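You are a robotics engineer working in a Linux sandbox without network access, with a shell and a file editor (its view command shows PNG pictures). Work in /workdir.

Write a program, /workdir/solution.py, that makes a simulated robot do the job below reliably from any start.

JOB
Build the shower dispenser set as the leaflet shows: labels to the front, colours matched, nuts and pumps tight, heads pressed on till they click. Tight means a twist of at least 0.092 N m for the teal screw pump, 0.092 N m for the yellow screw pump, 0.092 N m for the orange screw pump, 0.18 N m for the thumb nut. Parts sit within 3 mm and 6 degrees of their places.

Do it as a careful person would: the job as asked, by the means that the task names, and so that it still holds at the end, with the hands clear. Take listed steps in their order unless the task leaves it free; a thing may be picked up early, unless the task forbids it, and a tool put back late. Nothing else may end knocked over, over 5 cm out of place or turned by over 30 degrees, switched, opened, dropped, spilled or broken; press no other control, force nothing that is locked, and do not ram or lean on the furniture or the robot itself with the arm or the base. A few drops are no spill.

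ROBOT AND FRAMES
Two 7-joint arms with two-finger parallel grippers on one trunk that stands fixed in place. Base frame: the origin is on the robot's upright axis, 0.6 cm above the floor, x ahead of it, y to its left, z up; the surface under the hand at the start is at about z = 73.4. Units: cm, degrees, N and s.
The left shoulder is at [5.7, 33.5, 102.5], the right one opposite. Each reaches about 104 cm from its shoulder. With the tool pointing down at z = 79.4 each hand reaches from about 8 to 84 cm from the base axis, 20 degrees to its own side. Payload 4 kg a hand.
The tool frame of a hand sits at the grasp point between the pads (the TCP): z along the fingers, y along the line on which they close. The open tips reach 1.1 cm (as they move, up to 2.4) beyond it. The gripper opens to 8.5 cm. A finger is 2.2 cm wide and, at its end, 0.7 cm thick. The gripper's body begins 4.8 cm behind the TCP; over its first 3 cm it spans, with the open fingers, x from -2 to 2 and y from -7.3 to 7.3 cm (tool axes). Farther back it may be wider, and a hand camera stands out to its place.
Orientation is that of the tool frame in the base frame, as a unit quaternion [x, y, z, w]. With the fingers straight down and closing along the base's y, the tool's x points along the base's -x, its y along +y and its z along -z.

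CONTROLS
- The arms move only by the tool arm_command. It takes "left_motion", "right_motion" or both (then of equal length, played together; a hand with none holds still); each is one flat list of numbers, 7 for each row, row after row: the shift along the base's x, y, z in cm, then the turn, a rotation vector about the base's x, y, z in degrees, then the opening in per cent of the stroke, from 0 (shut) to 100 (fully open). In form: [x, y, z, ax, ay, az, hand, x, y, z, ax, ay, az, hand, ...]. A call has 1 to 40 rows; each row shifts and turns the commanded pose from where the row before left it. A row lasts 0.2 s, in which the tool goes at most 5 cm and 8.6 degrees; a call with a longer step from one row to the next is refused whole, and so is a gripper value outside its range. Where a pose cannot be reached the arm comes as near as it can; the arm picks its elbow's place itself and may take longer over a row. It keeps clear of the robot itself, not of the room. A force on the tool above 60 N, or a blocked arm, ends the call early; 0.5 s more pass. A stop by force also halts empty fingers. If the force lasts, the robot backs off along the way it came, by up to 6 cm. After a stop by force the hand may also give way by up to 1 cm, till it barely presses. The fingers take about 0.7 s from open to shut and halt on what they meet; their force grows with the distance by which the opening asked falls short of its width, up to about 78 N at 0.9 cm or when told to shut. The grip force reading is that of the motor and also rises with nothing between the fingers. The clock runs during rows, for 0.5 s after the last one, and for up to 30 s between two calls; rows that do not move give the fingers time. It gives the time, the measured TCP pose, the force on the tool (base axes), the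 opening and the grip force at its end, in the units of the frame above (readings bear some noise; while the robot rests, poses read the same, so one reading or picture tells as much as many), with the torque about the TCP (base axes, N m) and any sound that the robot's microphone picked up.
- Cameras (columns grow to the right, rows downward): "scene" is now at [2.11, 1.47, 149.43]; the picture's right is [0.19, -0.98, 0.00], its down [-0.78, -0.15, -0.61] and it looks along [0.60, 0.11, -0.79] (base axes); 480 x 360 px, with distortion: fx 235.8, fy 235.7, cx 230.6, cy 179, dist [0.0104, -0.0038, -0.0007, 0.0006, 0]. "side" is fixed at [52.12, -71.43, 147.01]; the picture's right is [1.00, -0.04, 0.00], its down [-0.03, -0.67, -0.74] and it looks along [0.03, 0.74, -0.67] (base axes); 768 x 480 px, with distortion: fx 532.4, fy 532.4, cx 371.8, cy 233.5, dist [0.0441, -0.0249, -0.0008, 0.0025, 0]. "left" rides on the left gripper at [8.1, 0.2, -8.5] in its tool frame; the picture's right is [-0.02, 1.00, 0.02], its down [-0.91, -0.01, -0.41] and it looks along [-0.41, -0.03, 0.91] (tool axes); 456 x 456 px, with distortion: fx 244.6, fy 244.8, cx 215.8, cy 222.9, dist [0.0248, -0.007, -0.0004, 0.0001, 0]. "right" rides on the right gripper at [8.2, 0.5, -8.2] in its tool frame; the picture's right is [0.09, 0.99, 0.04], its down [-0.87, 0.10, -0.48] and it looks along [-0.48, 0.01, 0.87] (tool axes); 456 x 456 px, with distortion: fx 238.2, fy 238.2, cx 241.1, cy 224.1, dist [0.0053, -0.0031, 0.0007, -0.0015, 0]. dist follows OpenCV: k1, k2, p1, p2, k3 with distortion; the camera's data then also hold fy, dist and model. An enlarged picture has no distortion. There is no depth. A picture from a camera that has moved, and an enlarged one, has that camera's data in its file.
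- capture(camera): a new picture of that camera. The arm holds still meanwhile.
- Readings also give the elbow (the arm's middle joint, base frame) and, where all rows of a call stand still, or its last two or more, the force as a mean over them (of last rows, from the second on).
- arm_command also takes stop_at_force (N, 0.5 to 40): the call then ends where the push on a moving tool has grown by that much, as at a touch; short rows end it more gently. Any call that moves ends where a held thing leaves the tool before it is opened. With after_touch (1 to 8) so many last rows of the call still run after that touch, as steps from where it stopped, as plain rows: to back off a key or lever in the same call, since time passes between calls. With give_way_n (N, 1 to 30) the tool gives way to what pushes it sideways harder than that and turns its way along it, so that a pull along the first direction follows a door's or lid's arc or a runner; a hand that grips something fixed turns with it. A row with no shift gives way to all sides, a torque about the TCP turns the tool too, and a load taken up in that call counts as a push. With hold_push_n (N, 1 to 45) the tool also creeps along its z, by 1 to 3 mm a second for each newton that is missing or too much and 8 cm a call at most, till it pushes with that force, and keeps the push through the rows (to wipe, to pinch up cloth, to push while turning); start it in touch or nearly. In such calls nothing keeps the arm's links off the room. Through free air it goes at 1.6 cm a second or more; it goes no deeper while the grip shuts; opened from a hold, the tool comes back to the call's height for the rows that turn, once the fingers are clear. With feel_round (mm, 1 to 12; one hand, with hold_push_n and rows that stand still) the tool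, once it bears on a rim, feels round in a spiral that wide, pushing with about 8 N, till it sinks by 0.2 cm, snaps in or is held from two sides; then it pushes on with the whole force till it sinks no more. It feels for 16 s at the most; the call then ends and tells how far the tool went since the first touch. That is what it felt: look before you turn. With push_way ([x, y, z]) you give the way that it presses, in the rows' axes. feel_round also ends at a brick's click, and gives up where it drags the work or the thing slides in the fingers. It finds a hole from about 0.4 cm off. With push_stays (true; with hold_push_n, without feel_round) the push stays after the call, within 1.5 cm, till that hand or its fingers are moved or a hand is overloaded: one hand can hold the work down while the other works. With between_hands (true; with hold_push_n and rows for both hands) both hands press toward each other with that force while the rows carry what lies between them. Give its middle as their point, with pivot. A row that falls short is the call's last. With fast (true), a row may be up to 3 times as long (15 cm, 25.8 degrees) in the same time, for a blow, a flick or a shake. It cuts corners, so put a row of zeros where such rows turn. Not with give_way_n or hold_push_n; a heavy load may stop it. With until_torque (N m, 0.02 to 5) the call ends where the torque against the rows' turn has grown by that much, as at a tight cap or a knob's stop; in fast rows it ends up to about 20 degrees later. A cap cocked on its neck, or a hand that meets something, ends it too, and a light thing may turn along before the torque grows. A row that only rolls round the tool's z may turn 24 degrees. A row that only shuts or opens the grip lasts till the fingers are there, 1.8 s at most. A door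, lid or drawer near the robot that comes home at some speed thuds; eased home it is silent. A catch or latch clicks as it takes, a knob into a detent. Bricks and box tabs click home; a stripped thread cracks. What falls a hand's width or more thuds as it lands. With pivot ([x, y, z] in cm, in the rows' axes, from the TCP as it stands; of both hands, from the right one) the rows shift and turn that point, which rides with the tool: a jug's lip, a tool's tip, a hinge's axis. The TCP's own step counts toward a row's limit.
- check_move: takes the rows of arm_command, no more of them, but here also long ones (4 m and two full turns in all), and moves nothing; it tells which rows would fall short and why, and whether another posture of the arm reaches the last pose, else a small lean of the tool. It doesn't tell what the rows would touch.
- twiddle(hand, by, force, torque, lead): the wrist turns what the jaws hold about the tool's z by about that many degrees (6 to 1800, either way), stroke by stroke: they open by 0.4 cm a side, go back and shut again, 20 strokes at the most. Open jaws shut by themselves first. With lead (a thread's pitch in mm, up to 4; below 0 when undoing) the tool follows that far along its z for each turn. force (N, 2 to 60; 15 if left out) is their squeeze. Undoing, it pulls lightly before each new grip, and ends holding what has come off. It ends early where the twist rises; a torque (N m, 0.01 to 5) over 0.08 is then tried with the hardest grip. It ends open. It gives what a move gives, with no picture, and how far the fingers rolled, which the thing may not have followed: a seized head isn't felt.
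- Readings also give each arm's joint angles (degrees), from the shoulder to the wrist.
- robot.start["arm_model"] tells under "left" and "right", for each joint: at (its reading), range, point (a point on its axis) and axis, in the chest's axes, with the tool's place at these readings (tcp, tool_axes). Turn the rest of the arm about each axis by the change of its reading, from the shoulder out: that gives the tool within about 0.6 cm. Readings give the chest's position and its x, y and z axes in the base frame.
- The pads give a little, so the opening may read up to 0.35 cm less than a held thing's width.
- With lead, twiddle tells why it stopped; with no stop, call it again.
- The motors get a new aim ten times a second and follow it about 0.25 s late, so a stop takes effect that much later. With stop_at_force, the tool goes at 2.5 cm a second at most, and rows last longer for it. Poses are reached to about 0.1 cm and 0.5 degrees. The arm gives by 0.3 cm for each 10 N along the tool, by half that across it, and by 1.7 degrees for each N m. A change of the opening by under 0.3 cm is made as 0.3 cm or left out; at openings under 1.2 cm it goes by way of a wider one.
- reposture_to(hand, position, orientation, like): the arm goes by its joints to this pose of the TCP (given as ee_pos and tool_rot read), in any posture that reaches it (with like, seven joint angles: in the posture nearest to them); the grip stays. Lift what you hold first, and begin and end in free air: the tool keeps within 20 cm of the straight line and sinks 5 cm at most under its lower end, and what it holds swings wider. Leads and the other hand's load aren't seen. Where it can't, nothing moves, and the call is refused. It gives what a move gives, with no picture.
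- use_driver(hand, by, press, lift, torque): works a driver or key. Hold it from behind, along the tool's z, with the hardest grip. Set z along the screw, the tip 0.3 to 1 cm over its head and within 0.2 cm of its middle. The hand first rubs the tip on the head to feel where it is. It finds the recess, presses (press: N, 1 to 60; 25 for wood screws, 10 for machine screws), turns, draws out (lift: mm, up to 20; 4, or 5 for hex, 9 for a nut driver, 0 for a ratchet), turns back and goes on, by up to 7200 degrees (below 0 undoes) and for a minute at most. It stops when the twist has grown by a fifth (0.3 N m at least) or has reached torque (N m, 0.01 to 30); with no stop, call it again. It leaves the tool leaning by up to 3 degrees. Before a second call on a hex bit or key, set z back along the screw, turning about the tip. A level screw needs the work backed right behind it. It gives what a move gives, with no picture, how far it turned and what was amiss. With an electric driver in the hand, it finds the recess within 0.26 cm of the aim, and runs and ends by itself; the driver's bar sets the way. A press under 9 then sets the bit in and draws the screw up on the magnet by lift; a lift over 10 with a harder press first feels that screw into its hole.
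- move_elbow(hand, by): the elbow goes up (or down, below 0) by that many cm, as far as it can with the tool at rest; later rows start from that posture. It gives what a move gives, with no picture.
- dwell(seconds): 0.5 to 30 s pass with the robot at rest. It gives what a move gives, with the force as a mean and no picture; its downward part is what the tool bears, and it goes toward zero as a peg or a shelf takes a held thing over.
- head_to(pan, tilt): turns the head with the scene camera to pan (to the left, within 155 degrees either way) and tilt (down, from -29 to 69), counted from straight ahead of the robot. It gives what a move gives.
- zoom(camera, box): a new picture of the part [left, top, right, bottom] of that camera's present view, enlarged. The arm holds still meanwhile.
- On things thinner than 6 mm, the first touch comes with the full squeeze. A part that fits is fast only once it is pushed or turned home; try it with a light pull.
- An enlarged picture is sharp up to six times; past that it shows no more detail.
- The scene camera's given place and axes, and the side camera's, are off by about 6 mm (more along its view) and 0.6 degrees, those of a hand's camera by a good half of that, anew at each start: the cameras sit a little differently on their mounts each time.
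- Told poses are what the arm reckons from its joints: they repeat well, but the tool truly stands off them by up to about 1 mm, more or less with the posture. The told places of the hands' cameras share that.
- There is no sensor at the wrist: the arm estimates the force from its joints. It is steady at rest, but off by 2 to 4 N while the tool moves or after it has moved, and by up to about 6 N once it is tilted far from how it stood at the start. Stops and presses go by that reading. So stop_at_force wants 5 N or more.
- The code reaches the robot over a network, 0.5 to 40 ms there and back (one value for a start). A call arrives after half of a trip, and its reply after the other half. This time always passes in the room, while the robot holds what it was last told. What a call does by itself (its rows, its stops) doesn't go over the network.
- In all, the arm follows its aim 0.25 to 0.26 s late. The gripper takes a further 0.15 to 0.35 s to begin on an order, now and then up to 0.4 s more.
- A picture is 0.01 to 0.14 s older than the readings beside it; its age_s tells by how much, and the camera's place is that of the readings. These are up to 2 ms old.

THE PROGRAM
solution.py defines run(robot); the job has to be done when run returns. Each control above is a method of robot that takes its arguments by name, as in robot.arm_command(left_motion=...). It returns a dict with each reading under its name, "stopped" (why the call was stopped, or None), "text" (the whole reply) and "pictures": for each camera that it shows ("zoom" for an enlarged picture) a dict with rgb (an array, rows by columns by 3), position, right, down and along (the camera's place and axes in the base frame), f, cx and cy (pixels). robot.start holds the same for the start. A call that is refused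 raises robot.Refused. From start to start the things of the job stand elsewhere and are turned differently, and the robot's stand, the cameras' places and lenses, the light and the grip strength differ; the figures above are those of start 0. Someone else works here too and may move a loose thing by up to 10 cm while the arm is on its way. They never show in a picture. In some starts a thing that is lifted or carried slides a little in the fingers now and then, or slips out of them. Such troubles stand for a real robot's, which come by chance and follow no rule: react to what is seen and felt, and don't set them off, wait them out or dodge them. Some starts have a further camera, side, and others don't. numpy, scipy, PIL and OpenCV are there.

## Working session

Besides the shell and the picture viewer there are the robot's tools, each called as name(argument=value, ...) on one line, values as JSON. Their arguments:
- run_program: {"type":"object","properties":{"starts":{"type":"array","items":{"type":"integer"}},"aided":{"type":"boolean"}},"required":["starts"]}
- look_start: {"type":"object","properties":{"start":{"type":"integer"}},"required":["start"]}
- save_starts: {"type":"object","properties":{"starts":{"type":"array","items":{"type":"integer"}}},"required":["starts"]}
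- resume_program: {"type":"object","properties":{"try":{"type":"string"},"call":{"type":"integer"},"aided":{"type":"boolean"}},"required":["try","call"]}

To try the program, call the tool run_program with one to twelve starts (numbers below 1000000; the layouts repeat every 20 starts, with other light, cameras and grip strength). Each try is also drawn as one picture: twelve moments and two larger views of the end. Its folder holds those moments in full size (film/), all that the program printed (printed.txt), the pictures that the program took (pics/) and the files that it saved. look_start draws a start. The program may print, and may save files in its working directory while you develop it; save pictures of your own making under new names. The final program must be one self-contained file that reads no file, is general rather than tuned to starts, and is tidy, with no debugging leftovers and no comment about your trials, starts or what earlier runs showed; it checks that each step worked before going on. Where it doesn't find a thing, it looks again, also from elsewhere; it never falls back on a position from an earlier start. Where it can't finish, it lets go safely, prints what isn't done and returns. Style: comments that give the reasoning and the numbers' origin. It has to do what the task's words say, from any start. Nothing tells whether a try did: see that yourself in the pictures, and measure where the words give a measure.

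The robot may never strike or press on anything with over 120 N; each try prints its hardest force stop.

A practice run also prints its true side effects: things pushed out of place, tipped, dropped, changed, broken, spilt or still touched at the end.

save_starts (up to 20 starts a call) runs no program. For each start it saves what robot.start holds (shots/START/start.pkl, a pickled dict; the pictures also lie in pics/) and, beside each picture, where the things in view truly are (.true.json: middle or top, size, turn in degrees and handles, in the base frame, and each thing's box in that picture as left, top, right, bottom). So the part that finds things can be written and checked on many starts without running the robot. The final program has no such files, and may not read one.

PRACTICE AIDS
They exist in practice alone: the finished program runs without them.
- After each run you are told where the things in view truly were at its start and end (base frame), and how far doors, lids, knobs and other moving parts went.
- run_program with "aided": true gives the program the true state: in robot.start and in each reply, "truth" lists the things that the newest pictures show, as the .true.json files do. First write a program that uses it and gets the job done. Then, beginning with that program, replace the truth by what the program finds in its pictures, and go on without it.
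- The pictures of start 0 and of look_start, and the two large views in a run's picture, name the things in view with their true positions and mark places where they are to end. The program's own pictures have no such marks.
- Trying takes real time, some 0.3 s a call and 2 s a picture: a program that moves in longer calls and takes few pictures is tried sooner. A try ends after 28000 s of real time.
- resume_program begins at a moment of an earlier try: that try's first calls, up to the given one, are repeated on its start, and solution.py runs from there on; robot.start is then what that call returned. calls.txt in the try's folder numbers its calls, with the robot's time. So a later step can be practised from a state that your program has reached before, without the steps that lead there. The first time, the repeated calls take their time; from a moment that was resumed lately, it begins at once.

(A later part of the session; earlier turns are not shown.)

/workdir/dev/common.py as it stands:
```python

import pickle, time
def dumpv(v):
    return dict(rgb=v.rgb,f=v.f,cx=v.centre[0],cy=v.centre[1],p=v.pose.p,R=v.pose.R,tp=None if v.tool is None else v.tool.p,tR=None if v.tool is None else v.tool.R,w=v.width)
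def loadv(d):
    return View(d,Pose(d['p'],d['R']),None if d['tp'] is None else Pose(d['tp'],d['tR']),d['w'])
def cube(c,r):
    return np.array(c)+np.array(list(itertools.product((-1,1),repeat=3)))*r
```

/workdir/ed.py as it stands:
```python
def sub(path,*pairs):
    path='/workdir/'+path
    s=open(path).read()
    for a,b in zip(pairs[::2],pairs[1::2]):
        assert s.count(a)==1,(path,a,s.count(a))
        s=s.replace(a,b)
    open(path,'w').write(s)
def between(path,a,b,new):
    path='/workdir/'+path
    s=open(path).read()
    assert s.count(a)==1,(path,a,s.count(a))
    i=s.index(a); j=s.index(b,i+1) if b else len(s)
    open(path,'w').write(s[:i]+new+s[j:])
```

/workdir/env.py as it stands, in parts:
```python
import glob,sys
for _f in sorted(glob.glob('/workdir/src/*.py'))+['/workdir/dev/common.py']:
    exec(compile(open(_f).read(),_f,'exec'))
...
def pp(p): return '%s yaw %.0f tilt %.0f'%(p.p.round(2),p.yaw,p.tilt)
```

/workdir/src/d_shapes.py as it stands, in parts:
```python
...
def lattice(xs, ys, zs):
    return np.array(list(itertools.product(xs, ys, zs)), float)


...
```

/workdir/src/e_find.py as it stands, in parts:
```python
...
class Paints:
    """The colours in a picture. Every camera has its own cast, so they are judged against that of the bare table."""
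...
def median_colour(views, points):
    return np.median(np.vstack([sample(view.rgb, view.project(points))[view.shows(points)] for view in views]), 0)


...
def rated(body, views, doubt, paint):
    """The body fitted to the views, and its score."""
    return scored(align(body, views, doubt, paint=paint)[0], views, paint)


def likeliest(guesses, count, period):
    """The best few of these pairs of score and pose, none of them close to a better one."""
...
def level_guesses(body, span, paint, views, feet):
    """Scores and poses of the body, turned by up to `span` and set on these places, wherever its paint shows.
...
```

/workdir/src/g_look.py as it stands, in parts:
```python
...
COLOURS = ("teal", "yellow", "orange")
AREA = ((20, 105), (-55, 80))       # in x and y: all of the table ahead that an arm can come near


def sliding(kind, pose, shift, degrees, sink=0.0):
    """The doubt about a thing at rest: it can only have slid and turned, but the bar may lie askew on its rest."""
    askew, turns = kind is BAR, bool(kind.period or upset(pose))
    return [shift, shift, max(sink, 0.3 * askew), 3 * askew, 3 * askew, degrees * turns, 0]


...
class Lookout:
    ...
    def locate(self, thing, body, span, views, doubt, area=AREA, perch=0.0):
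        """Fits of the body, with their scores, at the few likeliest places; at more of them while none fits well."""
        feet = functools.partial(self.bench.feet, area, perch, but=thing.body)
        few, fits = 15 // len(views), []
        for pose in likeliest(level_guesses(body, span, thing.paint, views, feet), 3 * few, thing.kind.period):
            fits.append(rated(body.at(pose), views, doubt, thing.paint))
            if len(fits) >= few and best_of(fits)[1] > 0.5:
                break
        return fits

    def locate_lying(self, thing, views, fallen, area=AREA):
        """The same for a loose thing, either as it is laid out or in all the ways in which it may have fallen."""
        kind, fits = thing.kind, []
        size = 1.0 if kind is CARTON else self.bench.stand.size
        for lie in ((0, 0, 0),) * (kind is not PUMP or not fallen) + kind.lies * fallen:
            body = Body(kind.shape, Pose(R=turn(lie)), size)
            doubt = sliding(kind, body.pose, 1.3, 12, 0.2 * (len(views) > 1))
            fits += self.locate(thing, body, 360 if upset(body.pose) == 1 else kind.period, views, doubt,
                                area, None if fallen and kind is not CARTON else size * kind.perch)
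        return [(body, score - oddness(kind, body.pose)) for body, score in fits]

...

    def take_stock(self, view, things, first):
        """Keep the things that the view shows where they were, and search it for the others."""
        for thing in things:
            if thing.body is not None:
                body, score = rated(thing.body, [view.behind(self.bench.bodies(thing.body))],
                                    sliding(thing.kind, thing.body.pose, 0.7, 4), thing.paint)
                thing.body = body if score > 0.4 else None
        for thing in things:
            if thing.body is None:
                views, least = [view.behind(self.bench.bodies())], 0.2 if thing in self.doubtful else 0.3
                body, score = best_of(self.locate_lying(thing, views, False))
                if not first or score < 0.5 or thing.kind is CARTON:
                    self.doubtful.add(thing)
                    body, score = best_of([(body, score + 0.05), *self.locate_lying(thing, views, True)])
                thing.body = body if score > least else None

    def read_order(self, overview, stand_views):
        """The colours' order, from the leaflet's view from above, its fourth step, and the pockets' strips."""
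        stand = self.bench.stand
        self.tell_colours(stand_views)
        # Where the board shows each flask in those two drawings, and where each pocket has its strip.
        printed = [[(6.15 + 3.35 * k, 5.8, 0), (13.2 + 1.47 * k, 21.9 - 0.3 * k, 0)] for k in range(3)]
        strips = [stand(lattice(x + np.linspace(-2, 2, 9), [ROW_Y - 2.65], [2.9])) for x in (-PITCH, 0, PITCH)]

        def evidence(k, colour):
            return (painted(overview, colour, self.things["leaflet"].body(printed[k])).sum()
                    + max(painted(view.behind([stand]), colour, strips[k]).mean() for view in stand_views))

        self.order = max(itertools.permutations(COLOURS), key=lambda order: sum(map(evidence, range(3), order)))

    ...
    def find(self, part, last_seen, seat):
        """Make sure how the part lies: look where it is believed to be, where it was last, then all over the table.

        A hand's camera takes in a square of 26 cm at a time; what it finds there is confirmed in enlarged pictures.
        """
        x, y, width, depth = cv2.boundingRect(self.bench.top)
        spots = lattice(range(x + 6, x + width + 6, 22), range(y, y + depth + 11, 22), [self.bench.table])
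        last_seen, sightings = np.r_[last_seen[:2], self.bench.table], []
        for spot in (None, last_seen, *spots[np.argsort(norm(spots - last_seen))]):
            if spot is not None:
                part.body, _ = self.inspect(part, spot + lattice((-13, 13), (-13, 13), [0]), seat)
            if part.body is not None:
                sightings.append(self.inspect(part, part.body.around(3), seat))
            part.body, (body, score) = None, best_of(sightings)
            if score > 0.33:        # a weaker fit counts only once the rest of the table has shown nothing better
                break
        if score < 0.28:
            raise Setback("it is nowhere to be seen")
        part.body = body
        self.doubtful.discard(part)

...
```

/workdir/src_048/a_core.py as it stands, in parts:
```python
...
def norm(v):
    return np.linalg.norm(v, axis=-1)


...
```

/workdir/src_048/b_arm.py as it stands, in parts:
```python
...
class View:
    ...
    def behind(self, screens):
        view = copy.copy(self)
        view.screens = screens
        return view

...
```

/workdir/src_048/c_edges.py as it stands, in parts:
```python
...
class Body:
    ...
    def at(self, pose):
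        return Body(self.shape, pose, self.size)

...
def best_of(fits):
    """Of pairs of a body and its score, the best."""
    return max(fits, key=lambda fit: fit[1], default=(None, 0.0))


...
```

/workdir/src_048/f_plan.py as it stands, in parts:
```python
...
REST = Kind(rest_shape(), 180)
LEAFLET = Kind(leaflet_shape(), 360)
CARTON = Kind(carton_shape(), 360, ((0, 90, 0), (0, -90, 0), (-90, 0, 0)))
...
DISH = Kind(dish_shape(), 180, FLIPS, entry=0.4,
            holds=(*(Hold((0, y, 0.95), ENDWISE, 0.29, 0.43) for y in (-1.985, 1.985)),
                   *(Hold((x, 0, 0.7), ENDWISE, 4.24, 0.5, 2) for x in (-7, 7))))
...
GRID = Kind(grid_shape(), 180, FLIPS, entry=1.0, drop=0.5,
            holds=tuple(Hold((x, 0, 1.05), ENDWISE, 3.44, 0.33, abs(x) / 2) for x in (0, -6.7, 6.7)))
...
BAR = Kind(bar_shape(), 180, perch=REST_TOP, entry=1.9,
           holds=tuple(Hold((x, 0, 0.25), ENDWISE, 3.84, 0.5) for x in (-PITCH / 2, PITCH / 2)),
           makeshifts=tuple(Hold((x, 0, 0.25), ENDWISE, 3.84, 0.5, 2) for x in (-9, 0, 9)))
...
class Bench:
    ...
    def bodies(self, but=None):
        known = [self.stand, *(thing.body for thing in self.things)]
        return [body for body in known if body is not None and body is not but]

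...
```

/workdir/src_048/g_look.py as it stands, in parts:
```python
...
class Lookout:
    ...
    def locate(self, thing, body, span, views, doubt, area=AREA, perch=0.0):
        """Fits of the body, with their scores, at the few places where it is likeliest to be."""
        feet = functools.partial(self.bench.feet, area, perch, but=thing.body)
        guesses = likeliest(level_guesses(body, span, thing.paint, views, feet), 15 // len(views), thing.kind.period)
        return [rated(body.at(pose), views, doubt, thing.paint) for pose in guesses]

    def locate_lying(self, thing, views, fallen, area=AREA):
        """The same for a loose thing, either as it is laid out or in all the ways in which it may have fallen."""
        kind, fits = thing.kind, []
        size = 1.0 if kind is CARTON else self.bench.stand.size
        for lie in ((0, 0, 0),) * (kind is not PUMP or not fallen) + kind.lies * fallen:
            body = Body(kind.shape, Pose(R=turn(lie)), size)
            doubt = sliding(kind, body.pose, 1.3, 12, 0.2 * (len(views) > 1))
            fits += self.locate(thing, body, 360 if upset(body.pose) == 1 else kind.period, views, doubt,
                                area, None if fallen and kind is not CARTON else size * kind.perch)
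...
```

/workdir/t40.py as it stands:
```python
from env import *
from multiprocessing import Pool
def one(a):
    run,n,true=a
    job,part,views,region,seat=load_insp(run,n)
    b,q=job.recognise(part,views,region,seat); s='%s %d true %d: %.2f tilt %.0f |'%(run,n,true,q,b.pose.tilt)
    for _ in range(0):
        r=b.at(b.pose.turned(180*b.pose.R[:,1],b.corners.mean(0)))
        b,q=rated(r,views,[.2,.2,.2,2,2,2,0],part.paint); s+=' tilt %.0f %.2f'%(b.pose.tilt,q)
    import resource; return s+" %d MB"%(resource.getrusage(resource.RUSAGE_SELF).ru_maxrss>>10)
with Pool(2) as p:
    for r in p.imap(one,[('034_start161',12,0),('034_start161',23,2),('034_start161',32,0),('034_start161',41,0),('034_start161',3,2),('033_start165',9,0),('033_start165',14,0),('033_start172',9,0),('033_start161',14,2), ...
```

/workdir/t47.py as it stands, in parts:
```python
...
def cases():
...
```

```bash
cd /workdir && cat > /tmp/e2.py <<'E'
from ed import *
between('src/g_look.py','''        """Fits of the body, with their scores, at the few likeliest places; at more''','''    def locate_lying''','''        """Fits of the body, with their scores, at the few places where it is likeliest to be.

        The overview has many more false places than the close views have; in it, more are tried while none fits well.
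        """
        feet = functools.partial(self.bench.feet, area, perch, but=thing.body)
        (few, most), fits = (15, 45) if len(views) == 1 else (5, 5), []
        for pose in likeliest(level_guesses(body, span, thing.paint, views, feet), most, thing.kind.period):
            fits.append(rated(body.at(pose), views, doubt, thing.paint))
            if len(fits) >= few and best_of(fits)[1] > 0.5:
                break
        return fits

''')
sub('src/g_look.py','''            if score > 0.33:        # a weaker fit counts only once the rest of the table has shown nothing better
                break
''','''            # A weak fit counts only once the rest of the table has shown nothing better. The long parts are
            # mostly parallel lines, which other things have too, so their false fits score higher.
            if score > (0.45 if part.kind in (DISH, GRID, BAR) else 0.33):
                break
''')
between('src/g_look.py','''    def take_stock(''','''    def read_order(''','''    def take_stock(self, view, things, first):
        """Keep the things that the view shows where they were, and search it for the others."""
        old_fits = {}
        for thing in things:
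            if thing.body is not None:
                body, score = old_fits[thing] = rated(thing.body, [view.behind(self.bench.bodies(thing.body))],
                                                      sliding(thing.kind, thing.body.pose, 0.7, 4), thing.paint)
                thing.body = body if score > (0.6 if thing in self.doubtful else 0.4) else None
        for thing in things:
            if thing.body is None:
                views, least = [view.behind(self.bench.bodies())], 0.2 if thing in self.doubtful else 0.3
                body, score = best_of([old_fits.get(thing, (None, 0.0)), *self.locate_lying(thing, views, False)])
                if not first or score < 0.5 or thing.kind is CARTON:
                    self.doubtful.add(thing)
                    body, score = best_of([(body, score + 0.05), *self.locate_lying(thing, views, True)])
                thing.body = body if score > least else None

''')
E
PYTHONPATH=. python /tmp/e2.py; awk 'length>120' src/*.py; cat t48.py; cat t47.py
```

```text
from env import *
from t47 import cases
PAINTS['grey']=((-99,-1,0.5),(999,0.15,2))
for n,(d,job,v) in enumerate(cases()):
    if n%2!=int(sys.argv[1]): continue
    b=job.bench; b.things.remove(job.things['rest'])
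    v.paints=Paints(v.rgb, median_colour([v], lattice(range(45, 80, 2), range(-25, 50, 2), [74.0])))
    t=job.things['lock bar']; true=t.body; t.body=None; views=[v.behind(b.bodies())]
    gs=list(level_guesses(Body(t.kind.shape,Pose(),b.stand.size),180,t.paint,views,functools.partial(b.feet,AREA,b.stand.size*t.kind.perch)))
    top=likeliest(gs,40,180); sc={id(p):s for s,p in gs}
    hit=[(k,sc[id(p)]) for k,p in enumerate(top) if norm(p.p-true.pose.p)<1.8 and angle_between(p,true.pose,180)<13] or [(99,0)]
    s=rated(true,views,sliding(BAR,true.pose,1.3,12),'grey')[1]
    if hit[0][0]>1 or s<0.56:
        body,score=best_of(job.locate_lying(t,views,False))
        print(d,hit[0],'true',pp(true.pose),'%.2f'%s,'found',pp(body.pose),'%.2f'%score,[(k,norm(p.p-true.pose.p).round(1)) for k,p in enumerate(top) if norm(p.p-true.pose.p)<5],flush=True)
from env import *
from t45 import overs
def cases():
    for f in sorted(glob.glob('runs/*/state_ready.pkl')):
        d=os.path.dirname(f); o=sorted(glob.glob(d+'/over0*.pkl'))
        if not o: continue
        try: job=restore(Fake(),f)
        except Exception as e: continue
        yield d,job,loadv(pickle.load(open(o[0],'rb')))
    job=restore(Fake(),'/workdir/runs/049_start228/state_ready.pkl'); b=job.bench; view=over_from('runs/048_start228',12)
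    seen,_=align(b.stand,[view],[2.5,2.5,1.5,0,0,2,0]); view.pose=b.stand.pose@seen.pose.inv()@view.pose
    yield '048_228',job,view
if __name__=='__main__':
  V={'now':(0.17,0.15,0.06),'low':(0.145,0.135,0.06),'wide':(0.145,0.135,0.11)}
  R={k:[] for k in V}
  for n,(d,job,v) in enumerate(cases()):
    if n%2!=int(sys.argv[1]): continue
    b=job.bench; b.things.remove(job.things['rest'])
    for key,(g,w,bl) in V.items():
        PAINTS['grey']=((-99,-1,0.5),(999,g,2)); PAINTS['white']=((-99,-1,0.68),(999,w,2)); PAINT_BLEND=(12,bl,0.12)
        import env; env.PAINT_BLEND=PAINT_BLEND
        v.paints=Paints(v.rgb, median_colour([v], lattice(range(45, 80, 2), range(-25, 50, 2), [74.0]))); row=[]
        for name in ('lock bar','drip dish'):
            t=job.things[name]; true=t.body; t.body=None; views=[v.behind(b.bodies())]
            gs=list(level_guesses(Body(t.kind.shape,Pose(),b.stand.size),180,t.paint,views,functools.partial(b.feet,AREA,b.stand.size*t.kind.perch)))
            top=likeliest(gs,40,180); sc={id(p):s for s,p in gs}
            hit=[(k,sc[id(p)]) for k,p in enumerate(top) if norm(p.p-true.pose.p)<1.8 and angle_between(p,true.pose,180)<13] or [(99,0)]
            row+=[*hit[0],painted(v,t.paint,true(t.kind.shape.core)).mean()]; t.body=true
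        R[key].append(row)
  pickle.dump(R,open('/tmp/R%s.pkl'%sys.argv[1],'wb'))
```

```bash
cd /workdir && time python t49.py && time python t40.py
```

```text
(236, 238, 240) 0.38 [70.21 12.64 77.36] yaw 96 tilt 76 leaflet gap 1.2 28s
(243, 245, 247) 0.35 [70.03 15.5  77.2 ] yaw 96 tilt 71 leaflet gap 1.0 26s
(258, 260, 262) 0.38 [70.46 -0.26 76.74] yaw -84 tilt 83 leaflet gap 1.1 24s
(265, 267, 269) 0.02 [72.71 -0.29 83.38] yaw 105 tilt 52 leaflet gap 3.5 22s
(286, 288, 290) none
(324, 326, 328) 0.38 [70.09  8.35 78.37] yaw -84 tilt 98 leaflet gap 1.3 30s
(345, 347, 349) 0.72 [38.44 37.31 76.44] yaw 78 tilt 0 leaflet gap 30.6 25s
034_start161 12 true 0: 0.65 tilt 14 | 124 MB
034_start161 23 true 2: 0.67 tilt 166 | 125 MB
034_start161 32 true 0: 0.62 tilt 7 | 129 MB
034_start161 41 true 0: 0.74 tilt 0 | 135 MB
034_start161 3 true 2: 0.48 tilt 173 | 135 MB
033_start165 9 true 0: 0.73 tilt 7 | 135 MB
033_start165 14 true 0: 0.72 tilt 7 | 135 MB
033_start172 9 true 0: 0.69 tilt 6 | 136 MB
033_start161 14 true 2: 0.66 tilt 168 | 135 MB
033_start161 19 true 2: 0.54 tilt 180 | 136 MB
033_start161 34 true 2: 0.54 tilt 180 | 135 MB
017_start1 81 true 0: 0.65 tilt 0 | 136 MB
017_start1 43 true 0: 0.64 tilt 0 | 135 MB
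024_start110 154 true 9: 0.21 tilt 125 | 136 MB
024_start110 122 true 9: 0.02 tilt 128 | 136 MB
024_start110 87 true 9: 0.23 tilt 88 | 136 MB
033_start172 56 true 1: 0.54 tilt 90 | 135 MB
033_start172 65 true 2: 0.56 tilt 180 | 136 MB
real	1m41.231s
user	3m1.490s
sys	0m0.236s

real	4m35.231s
user	8m58.452s
sys	0m0.171s
```

```bash
cd /workdir && cat > /tmp/e3.py <<'E'
from ed import *
sub('src/g_look.py','''            # A weak fit counts only once the rest of the table has shown nothing better. The long parts are
            # mostly parallel lines, which other things have too, so their false fits score higher.
            if score > (0.45 if part.kind in (DISH, GRID, BAR) else 0.33):
''','''            # A weak fit counts only once the rest of the table has shown nothing better.
            if score > (0.45 if part.kind in LONG else 0.33):
''','''that an arm can come near
''','''that an arm can come near
LONG = (DISH, GRID, BAR)            # mostly parallel lines, which other things have too: false fits score higher
''')
between('src/g_look.py','''    def take_stock(''','''    def read_order(''','''    def take_stock(self, view, things, first):
        """Keep the things that the view shows where they were, and search it for the others."""
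        contested = {}      # fits that stand only if the search finds no better one
        for thing in things:
            if thing.body is not None:
                body, score = rated(thing.body, [view.behind(self.bench.bodies(thing.body))],
                                    sliding(thing.kind, thing.body.pose, 0.7, 4), thing.paint)
                if thing in self.doubtful and thing.kind in LONG and 0.4 < score < 0.6:
                    contested[thing] = [(body, score)]
                thing.body = body if score > 0.4 and thing not in contested else None
        for thing in things:
            if thing.body is None:
                views, least = [view.behind(self.bench.bodies())], 0.2 if thing in self.doubtful else 0.3
                body, score = best_of(contested.get(thing, []) + self.locate_lying(thing, views, False))
                if not first or score < 0.5 or thing.kind is CARTON:
                    self.doubtful.add(thing)
                    body, score = best_of([(body, score + 0.05), *self.locate_lying(thing, views, True)])
                thing.body = body if score > least else None

''')
E
PYTHONPATH=. python /tmp/e3.py; awk 'length>120' src/*.py; diff -r src_048 src
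```

```text
diff -r src_048/d_shapes.py src/d_shapes.py
134,137c134,138
<     for x in (-PITCH, 0, PITCH):
<         shape.ring(1.252, BAR_THICK, 30, (x, 0))
<     for x in (-POST_X, POST_X):
<         shape.ring(0.358, BAR_THICK, 16, (x, 0))
---
>     for z in (0, BAR_THICK):
>         for x in (-PITCH, 0, PITCH):
>             shape.ring(1.252, z, 30, (x, 0))
>         for x in (-POST_X, POST_X):
>             shape.ring(0.358, z, 16, (x, 0))
diff -r src_048/e_find.py src/e_find.py
16,17c16,17
<     "grey": ((-99, -1, 0.5), (999, 0.17, 2)),
<     "white": ((-99, -1, 0.68), (999, 0.15, 2)),
---
>     "grey": ((-99, -1, 0.5), (999, 0.15, 2)),
>     "white": ((-99, -1, 0.68), (999, 0.14, 2)),
diff -r src_048/g_look.py src/g_look.py
6a7
> LONG = (DISH, GRID, BAR)            # mostly parallel lines, which other things have too: false fits score higher
162c163,166
<         """Fits of the body, with their scores, at the few places where it is likeliest to be."""
---
>         """Fits of the body, with their scores, at the few places where it is likeliest to be.
> 
>         The overview has many more false places than the close views have; in it, more are tried while none fits well.
>         """
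164,165c168,173
<         guesses = likeliest(level_guesses(body, span, thing.paint, views, feet), 15 // len(views), thing.kind.period)
<         return [rated(body.at(pose), views, doubt, thing.paint) for pose in guesses]
---
>         (few, most), fits = (15, 45) if len(views) == 1 else (5, 5), []
>         for pose in likeliest(level_guesses(body, span, thing.paint, views, feet), most, thing.kind.period):
>             fits.append(rated(body.at(pose), views, doubt, thing.paint))
>             if len(fits) >= few and best_of(fits)[1] > 0.5:
>                 break
>         return fits
244a253
>         contested = {}      # fits that stand only if the search finds no better one
249c258,260
<                 thing.body = body if score > 0.4 else None
---
>                 if thing in self.doubtful and thing.kind in LONG and 0.4 < score < 0.6:
>                     contested[thing] = [(body, score)]
>                 thing.body = body if score > 0.4 and thing not in contested else None
253c264
<                 body, score = best_of(self.locate_lying(thing, views, False))
---
>                 body, score = best_of(contested.get(thing, []) + self.locate_lying(thing, views, False))
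348c359,360
<             if score > 0.33:        # a weaker fit counts only once the rest of the table has shown nothing better
---
>             # A weak fit counts only once the rest of the table has shown nothing better.
>             if score > (0.45 if part.kind in LONG else 0.33):
```

```bash
cd /workdir && cat > t51.py <<'E'
# whole first stock-taking on saved overviews, against the state that the runs ended up with
from env import *
from t47 import cases
for n,(d,job,v) in enumerate(cases()):
    if d!='048_228' and n%8!=int(sys.argv[1]): continue
    if d=='048_228' and sys.argv[1]!='0': continue
    b=job.bench; job.things['rest'].body=None; job.doubtful=set()
    v.paints=Paints(v.rgb, median_colour([v], lattice(range(45, 80, 2), range(-25, 50, 2), [74.0])))
    things=[t for t in b.things if t.kind not in (LEAFLET,REST)]; true={t:t.body for t in things}
    for t in things: t.body=None
    t0=time.process_time(); job.take_stock(v,things,True); out=[]
    for t in things:
        same=[true[u] for u in things if u.kind is t.kind and u.paint==t.paint and true[u] is not None]
        if t.body is None: out.append(t.name+' MISSING')
        elif not same or min(norm(t.body.pose.p-s.pose.p) for s in same)>1: out.append(t.name+' at '+pp(t.body.pose))
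    print(d,'%.0fs'%(time.process_time()-t0),out,'doubtful',[t.name for t in job.doubtful],flush=True)
E
(timeout 540 python t51.py 0 > /tmp/a.txt 2>&1 &  timeout 540 python t51.py 4 > /tmp/b.txt 2>&1; wait); cat /tmp/a.txt /tmp/b.txt
```

```text
runs/017_start1 30s ['orange flask at [69.79 41.88 84.39] yaw 29 tilt 180'] doubtful ['carton', 'orange flask', 'teal flask']
runs/021_start32 31s ['orange flask at [40.17 19.66 85.01] yaw 14 tilt 180'] doubtful ['carton', 'orange flask']
runs/024_start110 39s ['orange flask at [48.94 47.36 83.89] yaw 71 tilt 180', 'lock bar at [45.7  25.1  74.89] yaw 123 tilt 2'] doubtful ['rack', 'yellow flask', 'carton', 'orange flask']
runs/029_start137 31s [] doubtful ['teal flask', 'yellow flask', 'carton']
runs/032_start137 33s [] doubtful ['teal flask', 'carton', 'yellow flask']
runs/033_start172 25s [] doubtful ['carton']
runs/044_start215 25s [] doubtful ['carton']
048_228 26s [] doubtful ['carton', 'rack']
runs/019_start2 32s ['carton at [80.74 60.57 80.96] yaw -52 tilt 90', 'orange flask at [39.83 41.53 85.11] yaw 70 tilt 180'] doubtful ['orange flask', 'yellow flask', 'carton']
runs/024_start100 40s [] doubtful ['orange flask', 'carton', 'drip dish']
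runs/029_start124 22s [] doubtful ['carton']
runs/031_start147 25s [] doubtful ['carton', 'orange flask']
runs/032_start167 29s ['yellow flask at [42.38 -2.86 84.24] yaw 20 tilt 180', 'orange flask at [67.03  5.63 84.24] yaw 2 tilt 180'] doubtful ['yellow pump', 'yellow flask', 'carton', 'orange flask']
runs/044_start211 24s [] doubtful ['carton']
runs/044_start219 27s [] doubtful ['carton']
```

```bash
cd /workdir && mkdir -p /tmp/old && sed "s#/workdir/src/\*#/workdir/src_048/*#" env.py > /tmp/old/env.py && cp t45.py t47.py /tmp/old/ && sed "s/if d!='048_228' and n%8!=int(sys.argv\[1\]): continue/if not any(k in d for k in sys.argv[2:]): continue/" t51.py > /tmp/old/t51.py && (timeout 300 python /tmp/old/t51.py 0 024_start110 021_start32 048_228 > /tmp/a.txt 2>&1 & timeout 300 python /tmp/old/t51.py 4 032_start167 019_start2 > /tmp/b.txt 2>&1; wait); cat /tmp/a.txt /tmp/b.txt; ls runs/024_start110 | head -30; grep -i "bar" runs/024_start110/*.txt | head -8 | cut -c1-220
```

```text
runs/021_start32 23s ['orange flask at [40.17 19.66 85.01] yaw 14 tilt 180'] doubtful ['carton', 'orange flask']
runs/024_start110 27s ['orange flask at [48.94 47.36 83.89] yaw 71 tilt 180', 'lock bar at [45.7  25.1  74.89] yaw 123 tilt 2'] doubtful ['orange flask', 'rack', 'yellow flask', 'carton']
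048_228 21s [] doubtful ['carton', 'rack']
runs/019_start2 25s ['carton at [80.74 60.57 80.96] yaw -52 tilt 90', 'orange flask at [39.83 41.53 85.11] yaw 70 tilt 180'] doubtful ['orange flask', 'yellow flask', 'carton']
runs/032_start167 24s ['yellow flask at [42.38 -2.86 84.24] yaw 20 tilt 180', 'orange flask at [67.03  5.63 84.24] yaw 2 tilt 180'] doubtful ['orange flask', 'yellow pump', 'yellow flask', 'carton']
calls.txt
film
film.png
fit001.jpg
fit002.jpg
fit003.jpg
fit004.jpg
fit005.jpg
fit006.jpg
fit007.jpg
fit008.jpg
fit009.jpg
fit010.jpg
fit011.jpg
fit012.jpg
fit013.jpg
fit014.jpg
fit015.jpg
fit016.jpg
fit017.jpg
fit018.jpg
fit019.jpg
fit020.jpg
fit021.jpg
fit022.jpg
fit023.jpg
fit024.jpg
fit025.jpg
fit026.jpg
fit027.jpg
runs/024_start110/log.txt:carton(0) 0.47; carton(1) 0.47; teal flask(0) 0.57; yellow flask(0) 0.47; yellow flask(1) 0.47; orange flask(0) 0.49; orange flask(1) 0.49; rack(0) 0.50; rack(1) 0.50; teal pump(0) 0.65; yellow 
runs/024_start110/log.txt:lock bar(1) 0.05; lock bar(0) 0.00; best 0.05; inspect fit057 lock bar None
runs/024_start110/log.txt:lock bar(1) 0.15; lock bar(0) 0.14; best -0.05; inspect fit058 lock bar None
runs/024_start110/log.txt:lock bar(1) 0.21; lock bar(0) 0.14; best 0.14; inspect fit059 lock bar None
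runs/024_start110/log.txt:lock bar(1) 0.14; lock bar(0) 0.10; best 0.37; inspect fit060 lock bar [ 69.37 -16.13  75.84] yaw -87 tilt 86
runs/024_start110/log.txt:lock bar(1) 0.20; lock bar(0) 0.13; best 0.00; inspect fit061 lock bar None
runs/024_start110/log.txt:lock bar(1) 0.29; lock bar(0) 0.71; best 0.29; inspect fit062 lock bar [46.24 25.16 74.28] yaw 122 tilt 5
runs/024_start110/log.txt:lock bar(1) 0.31; lock bar(0) 0.78; best 0.29; inspect fit063 lock bar None
```

```bash
cd /workdir && ./mk && cp solution.py final_050.py && awk 'length>120' solution.py; wc -l solution.py; grep -n "open(\|pickle\|truth\|imwrite\|import " solution.py; sed -n 1,60p solution.py; df -h /workdir | tail -1
```

```text
2552 solution.py
21:import contextlib
22:import copy
23:import dataclasses
24:import functools
25:import itertools
27:import cv2
28:import numpy as np
29:from scipy import ndimage
30:from scipy.spatial.distance import cdist
31:from scipy.spatial.transform import Rotation
"""Builds the shower dispenser set.

The leaflet's order is: drip dish, grid, three flasks, lock bar, two thumb nuts, three pumps, three heads.
Which colour goes where is read from the leaflet and from the strips on the stand's pockets.

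Seeing. The pictures have no depth, so each thing has a model of its edges, which is fitted to them. The
seats leave about 0.1 cm of play, and the cameras' places are only told to 0.3 to 0.6 cm. So the hand cameras
are first calibrated on their own finger pads and on the stand, which also gives the table's height and the
set's size. The head's camera then finds the loose parts.

Building. For each part the robot looks again just before it grips, sees how the part sits in the fingers and
where its seat is, feels it down, and looks from two sides whether it sits right. Nuts and pumps are turned
till their twist is measured to be enough, while the other hand keeps the stand from turning along. Heads are
pressed till their click is heard.

Setbacks. A step that fails raises a Setback. The hands are then cleared, the table is surveyed anew, and the
part is looked for from close by, however it has come to lie; it is set upright again if need be.

Units are cm, degrees, N and N m, and poses are in the base frame, unless something else is said.
"""
import contextlib
import copy
import dataclasses
import functools
import itertools

import cv2
import numpy as np
from scipy import ndimage
from scipy.spatial.distance import cdist
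from scipy.spatial.transform import Rotation

UP = np.array([0.0, 0.0, 1.0])
FINGERS_DOWN = np.diag([-1.0, 1.0, -1.0])


class Setback(Exception):
    """A step did not work out; it may be tried again."""


class Slip(Setback):
    """What the hand carried has fallen, from this place."""

    def __init__(self, message, place):
        super().__init__(message)
        self.place = place


# ---------------------------------------------------------------- geometry

def wrap(angle, period=360.0):
    return (angle + period / 2) % period - period / 2


def norm(v):
    return np.linalg.norm(v, axis=-1)


def unit(v):
    return v / np.maximum(norm(v), 1e-9)[..., None]
/dev/vda        252G   12G   70G  15% /
```

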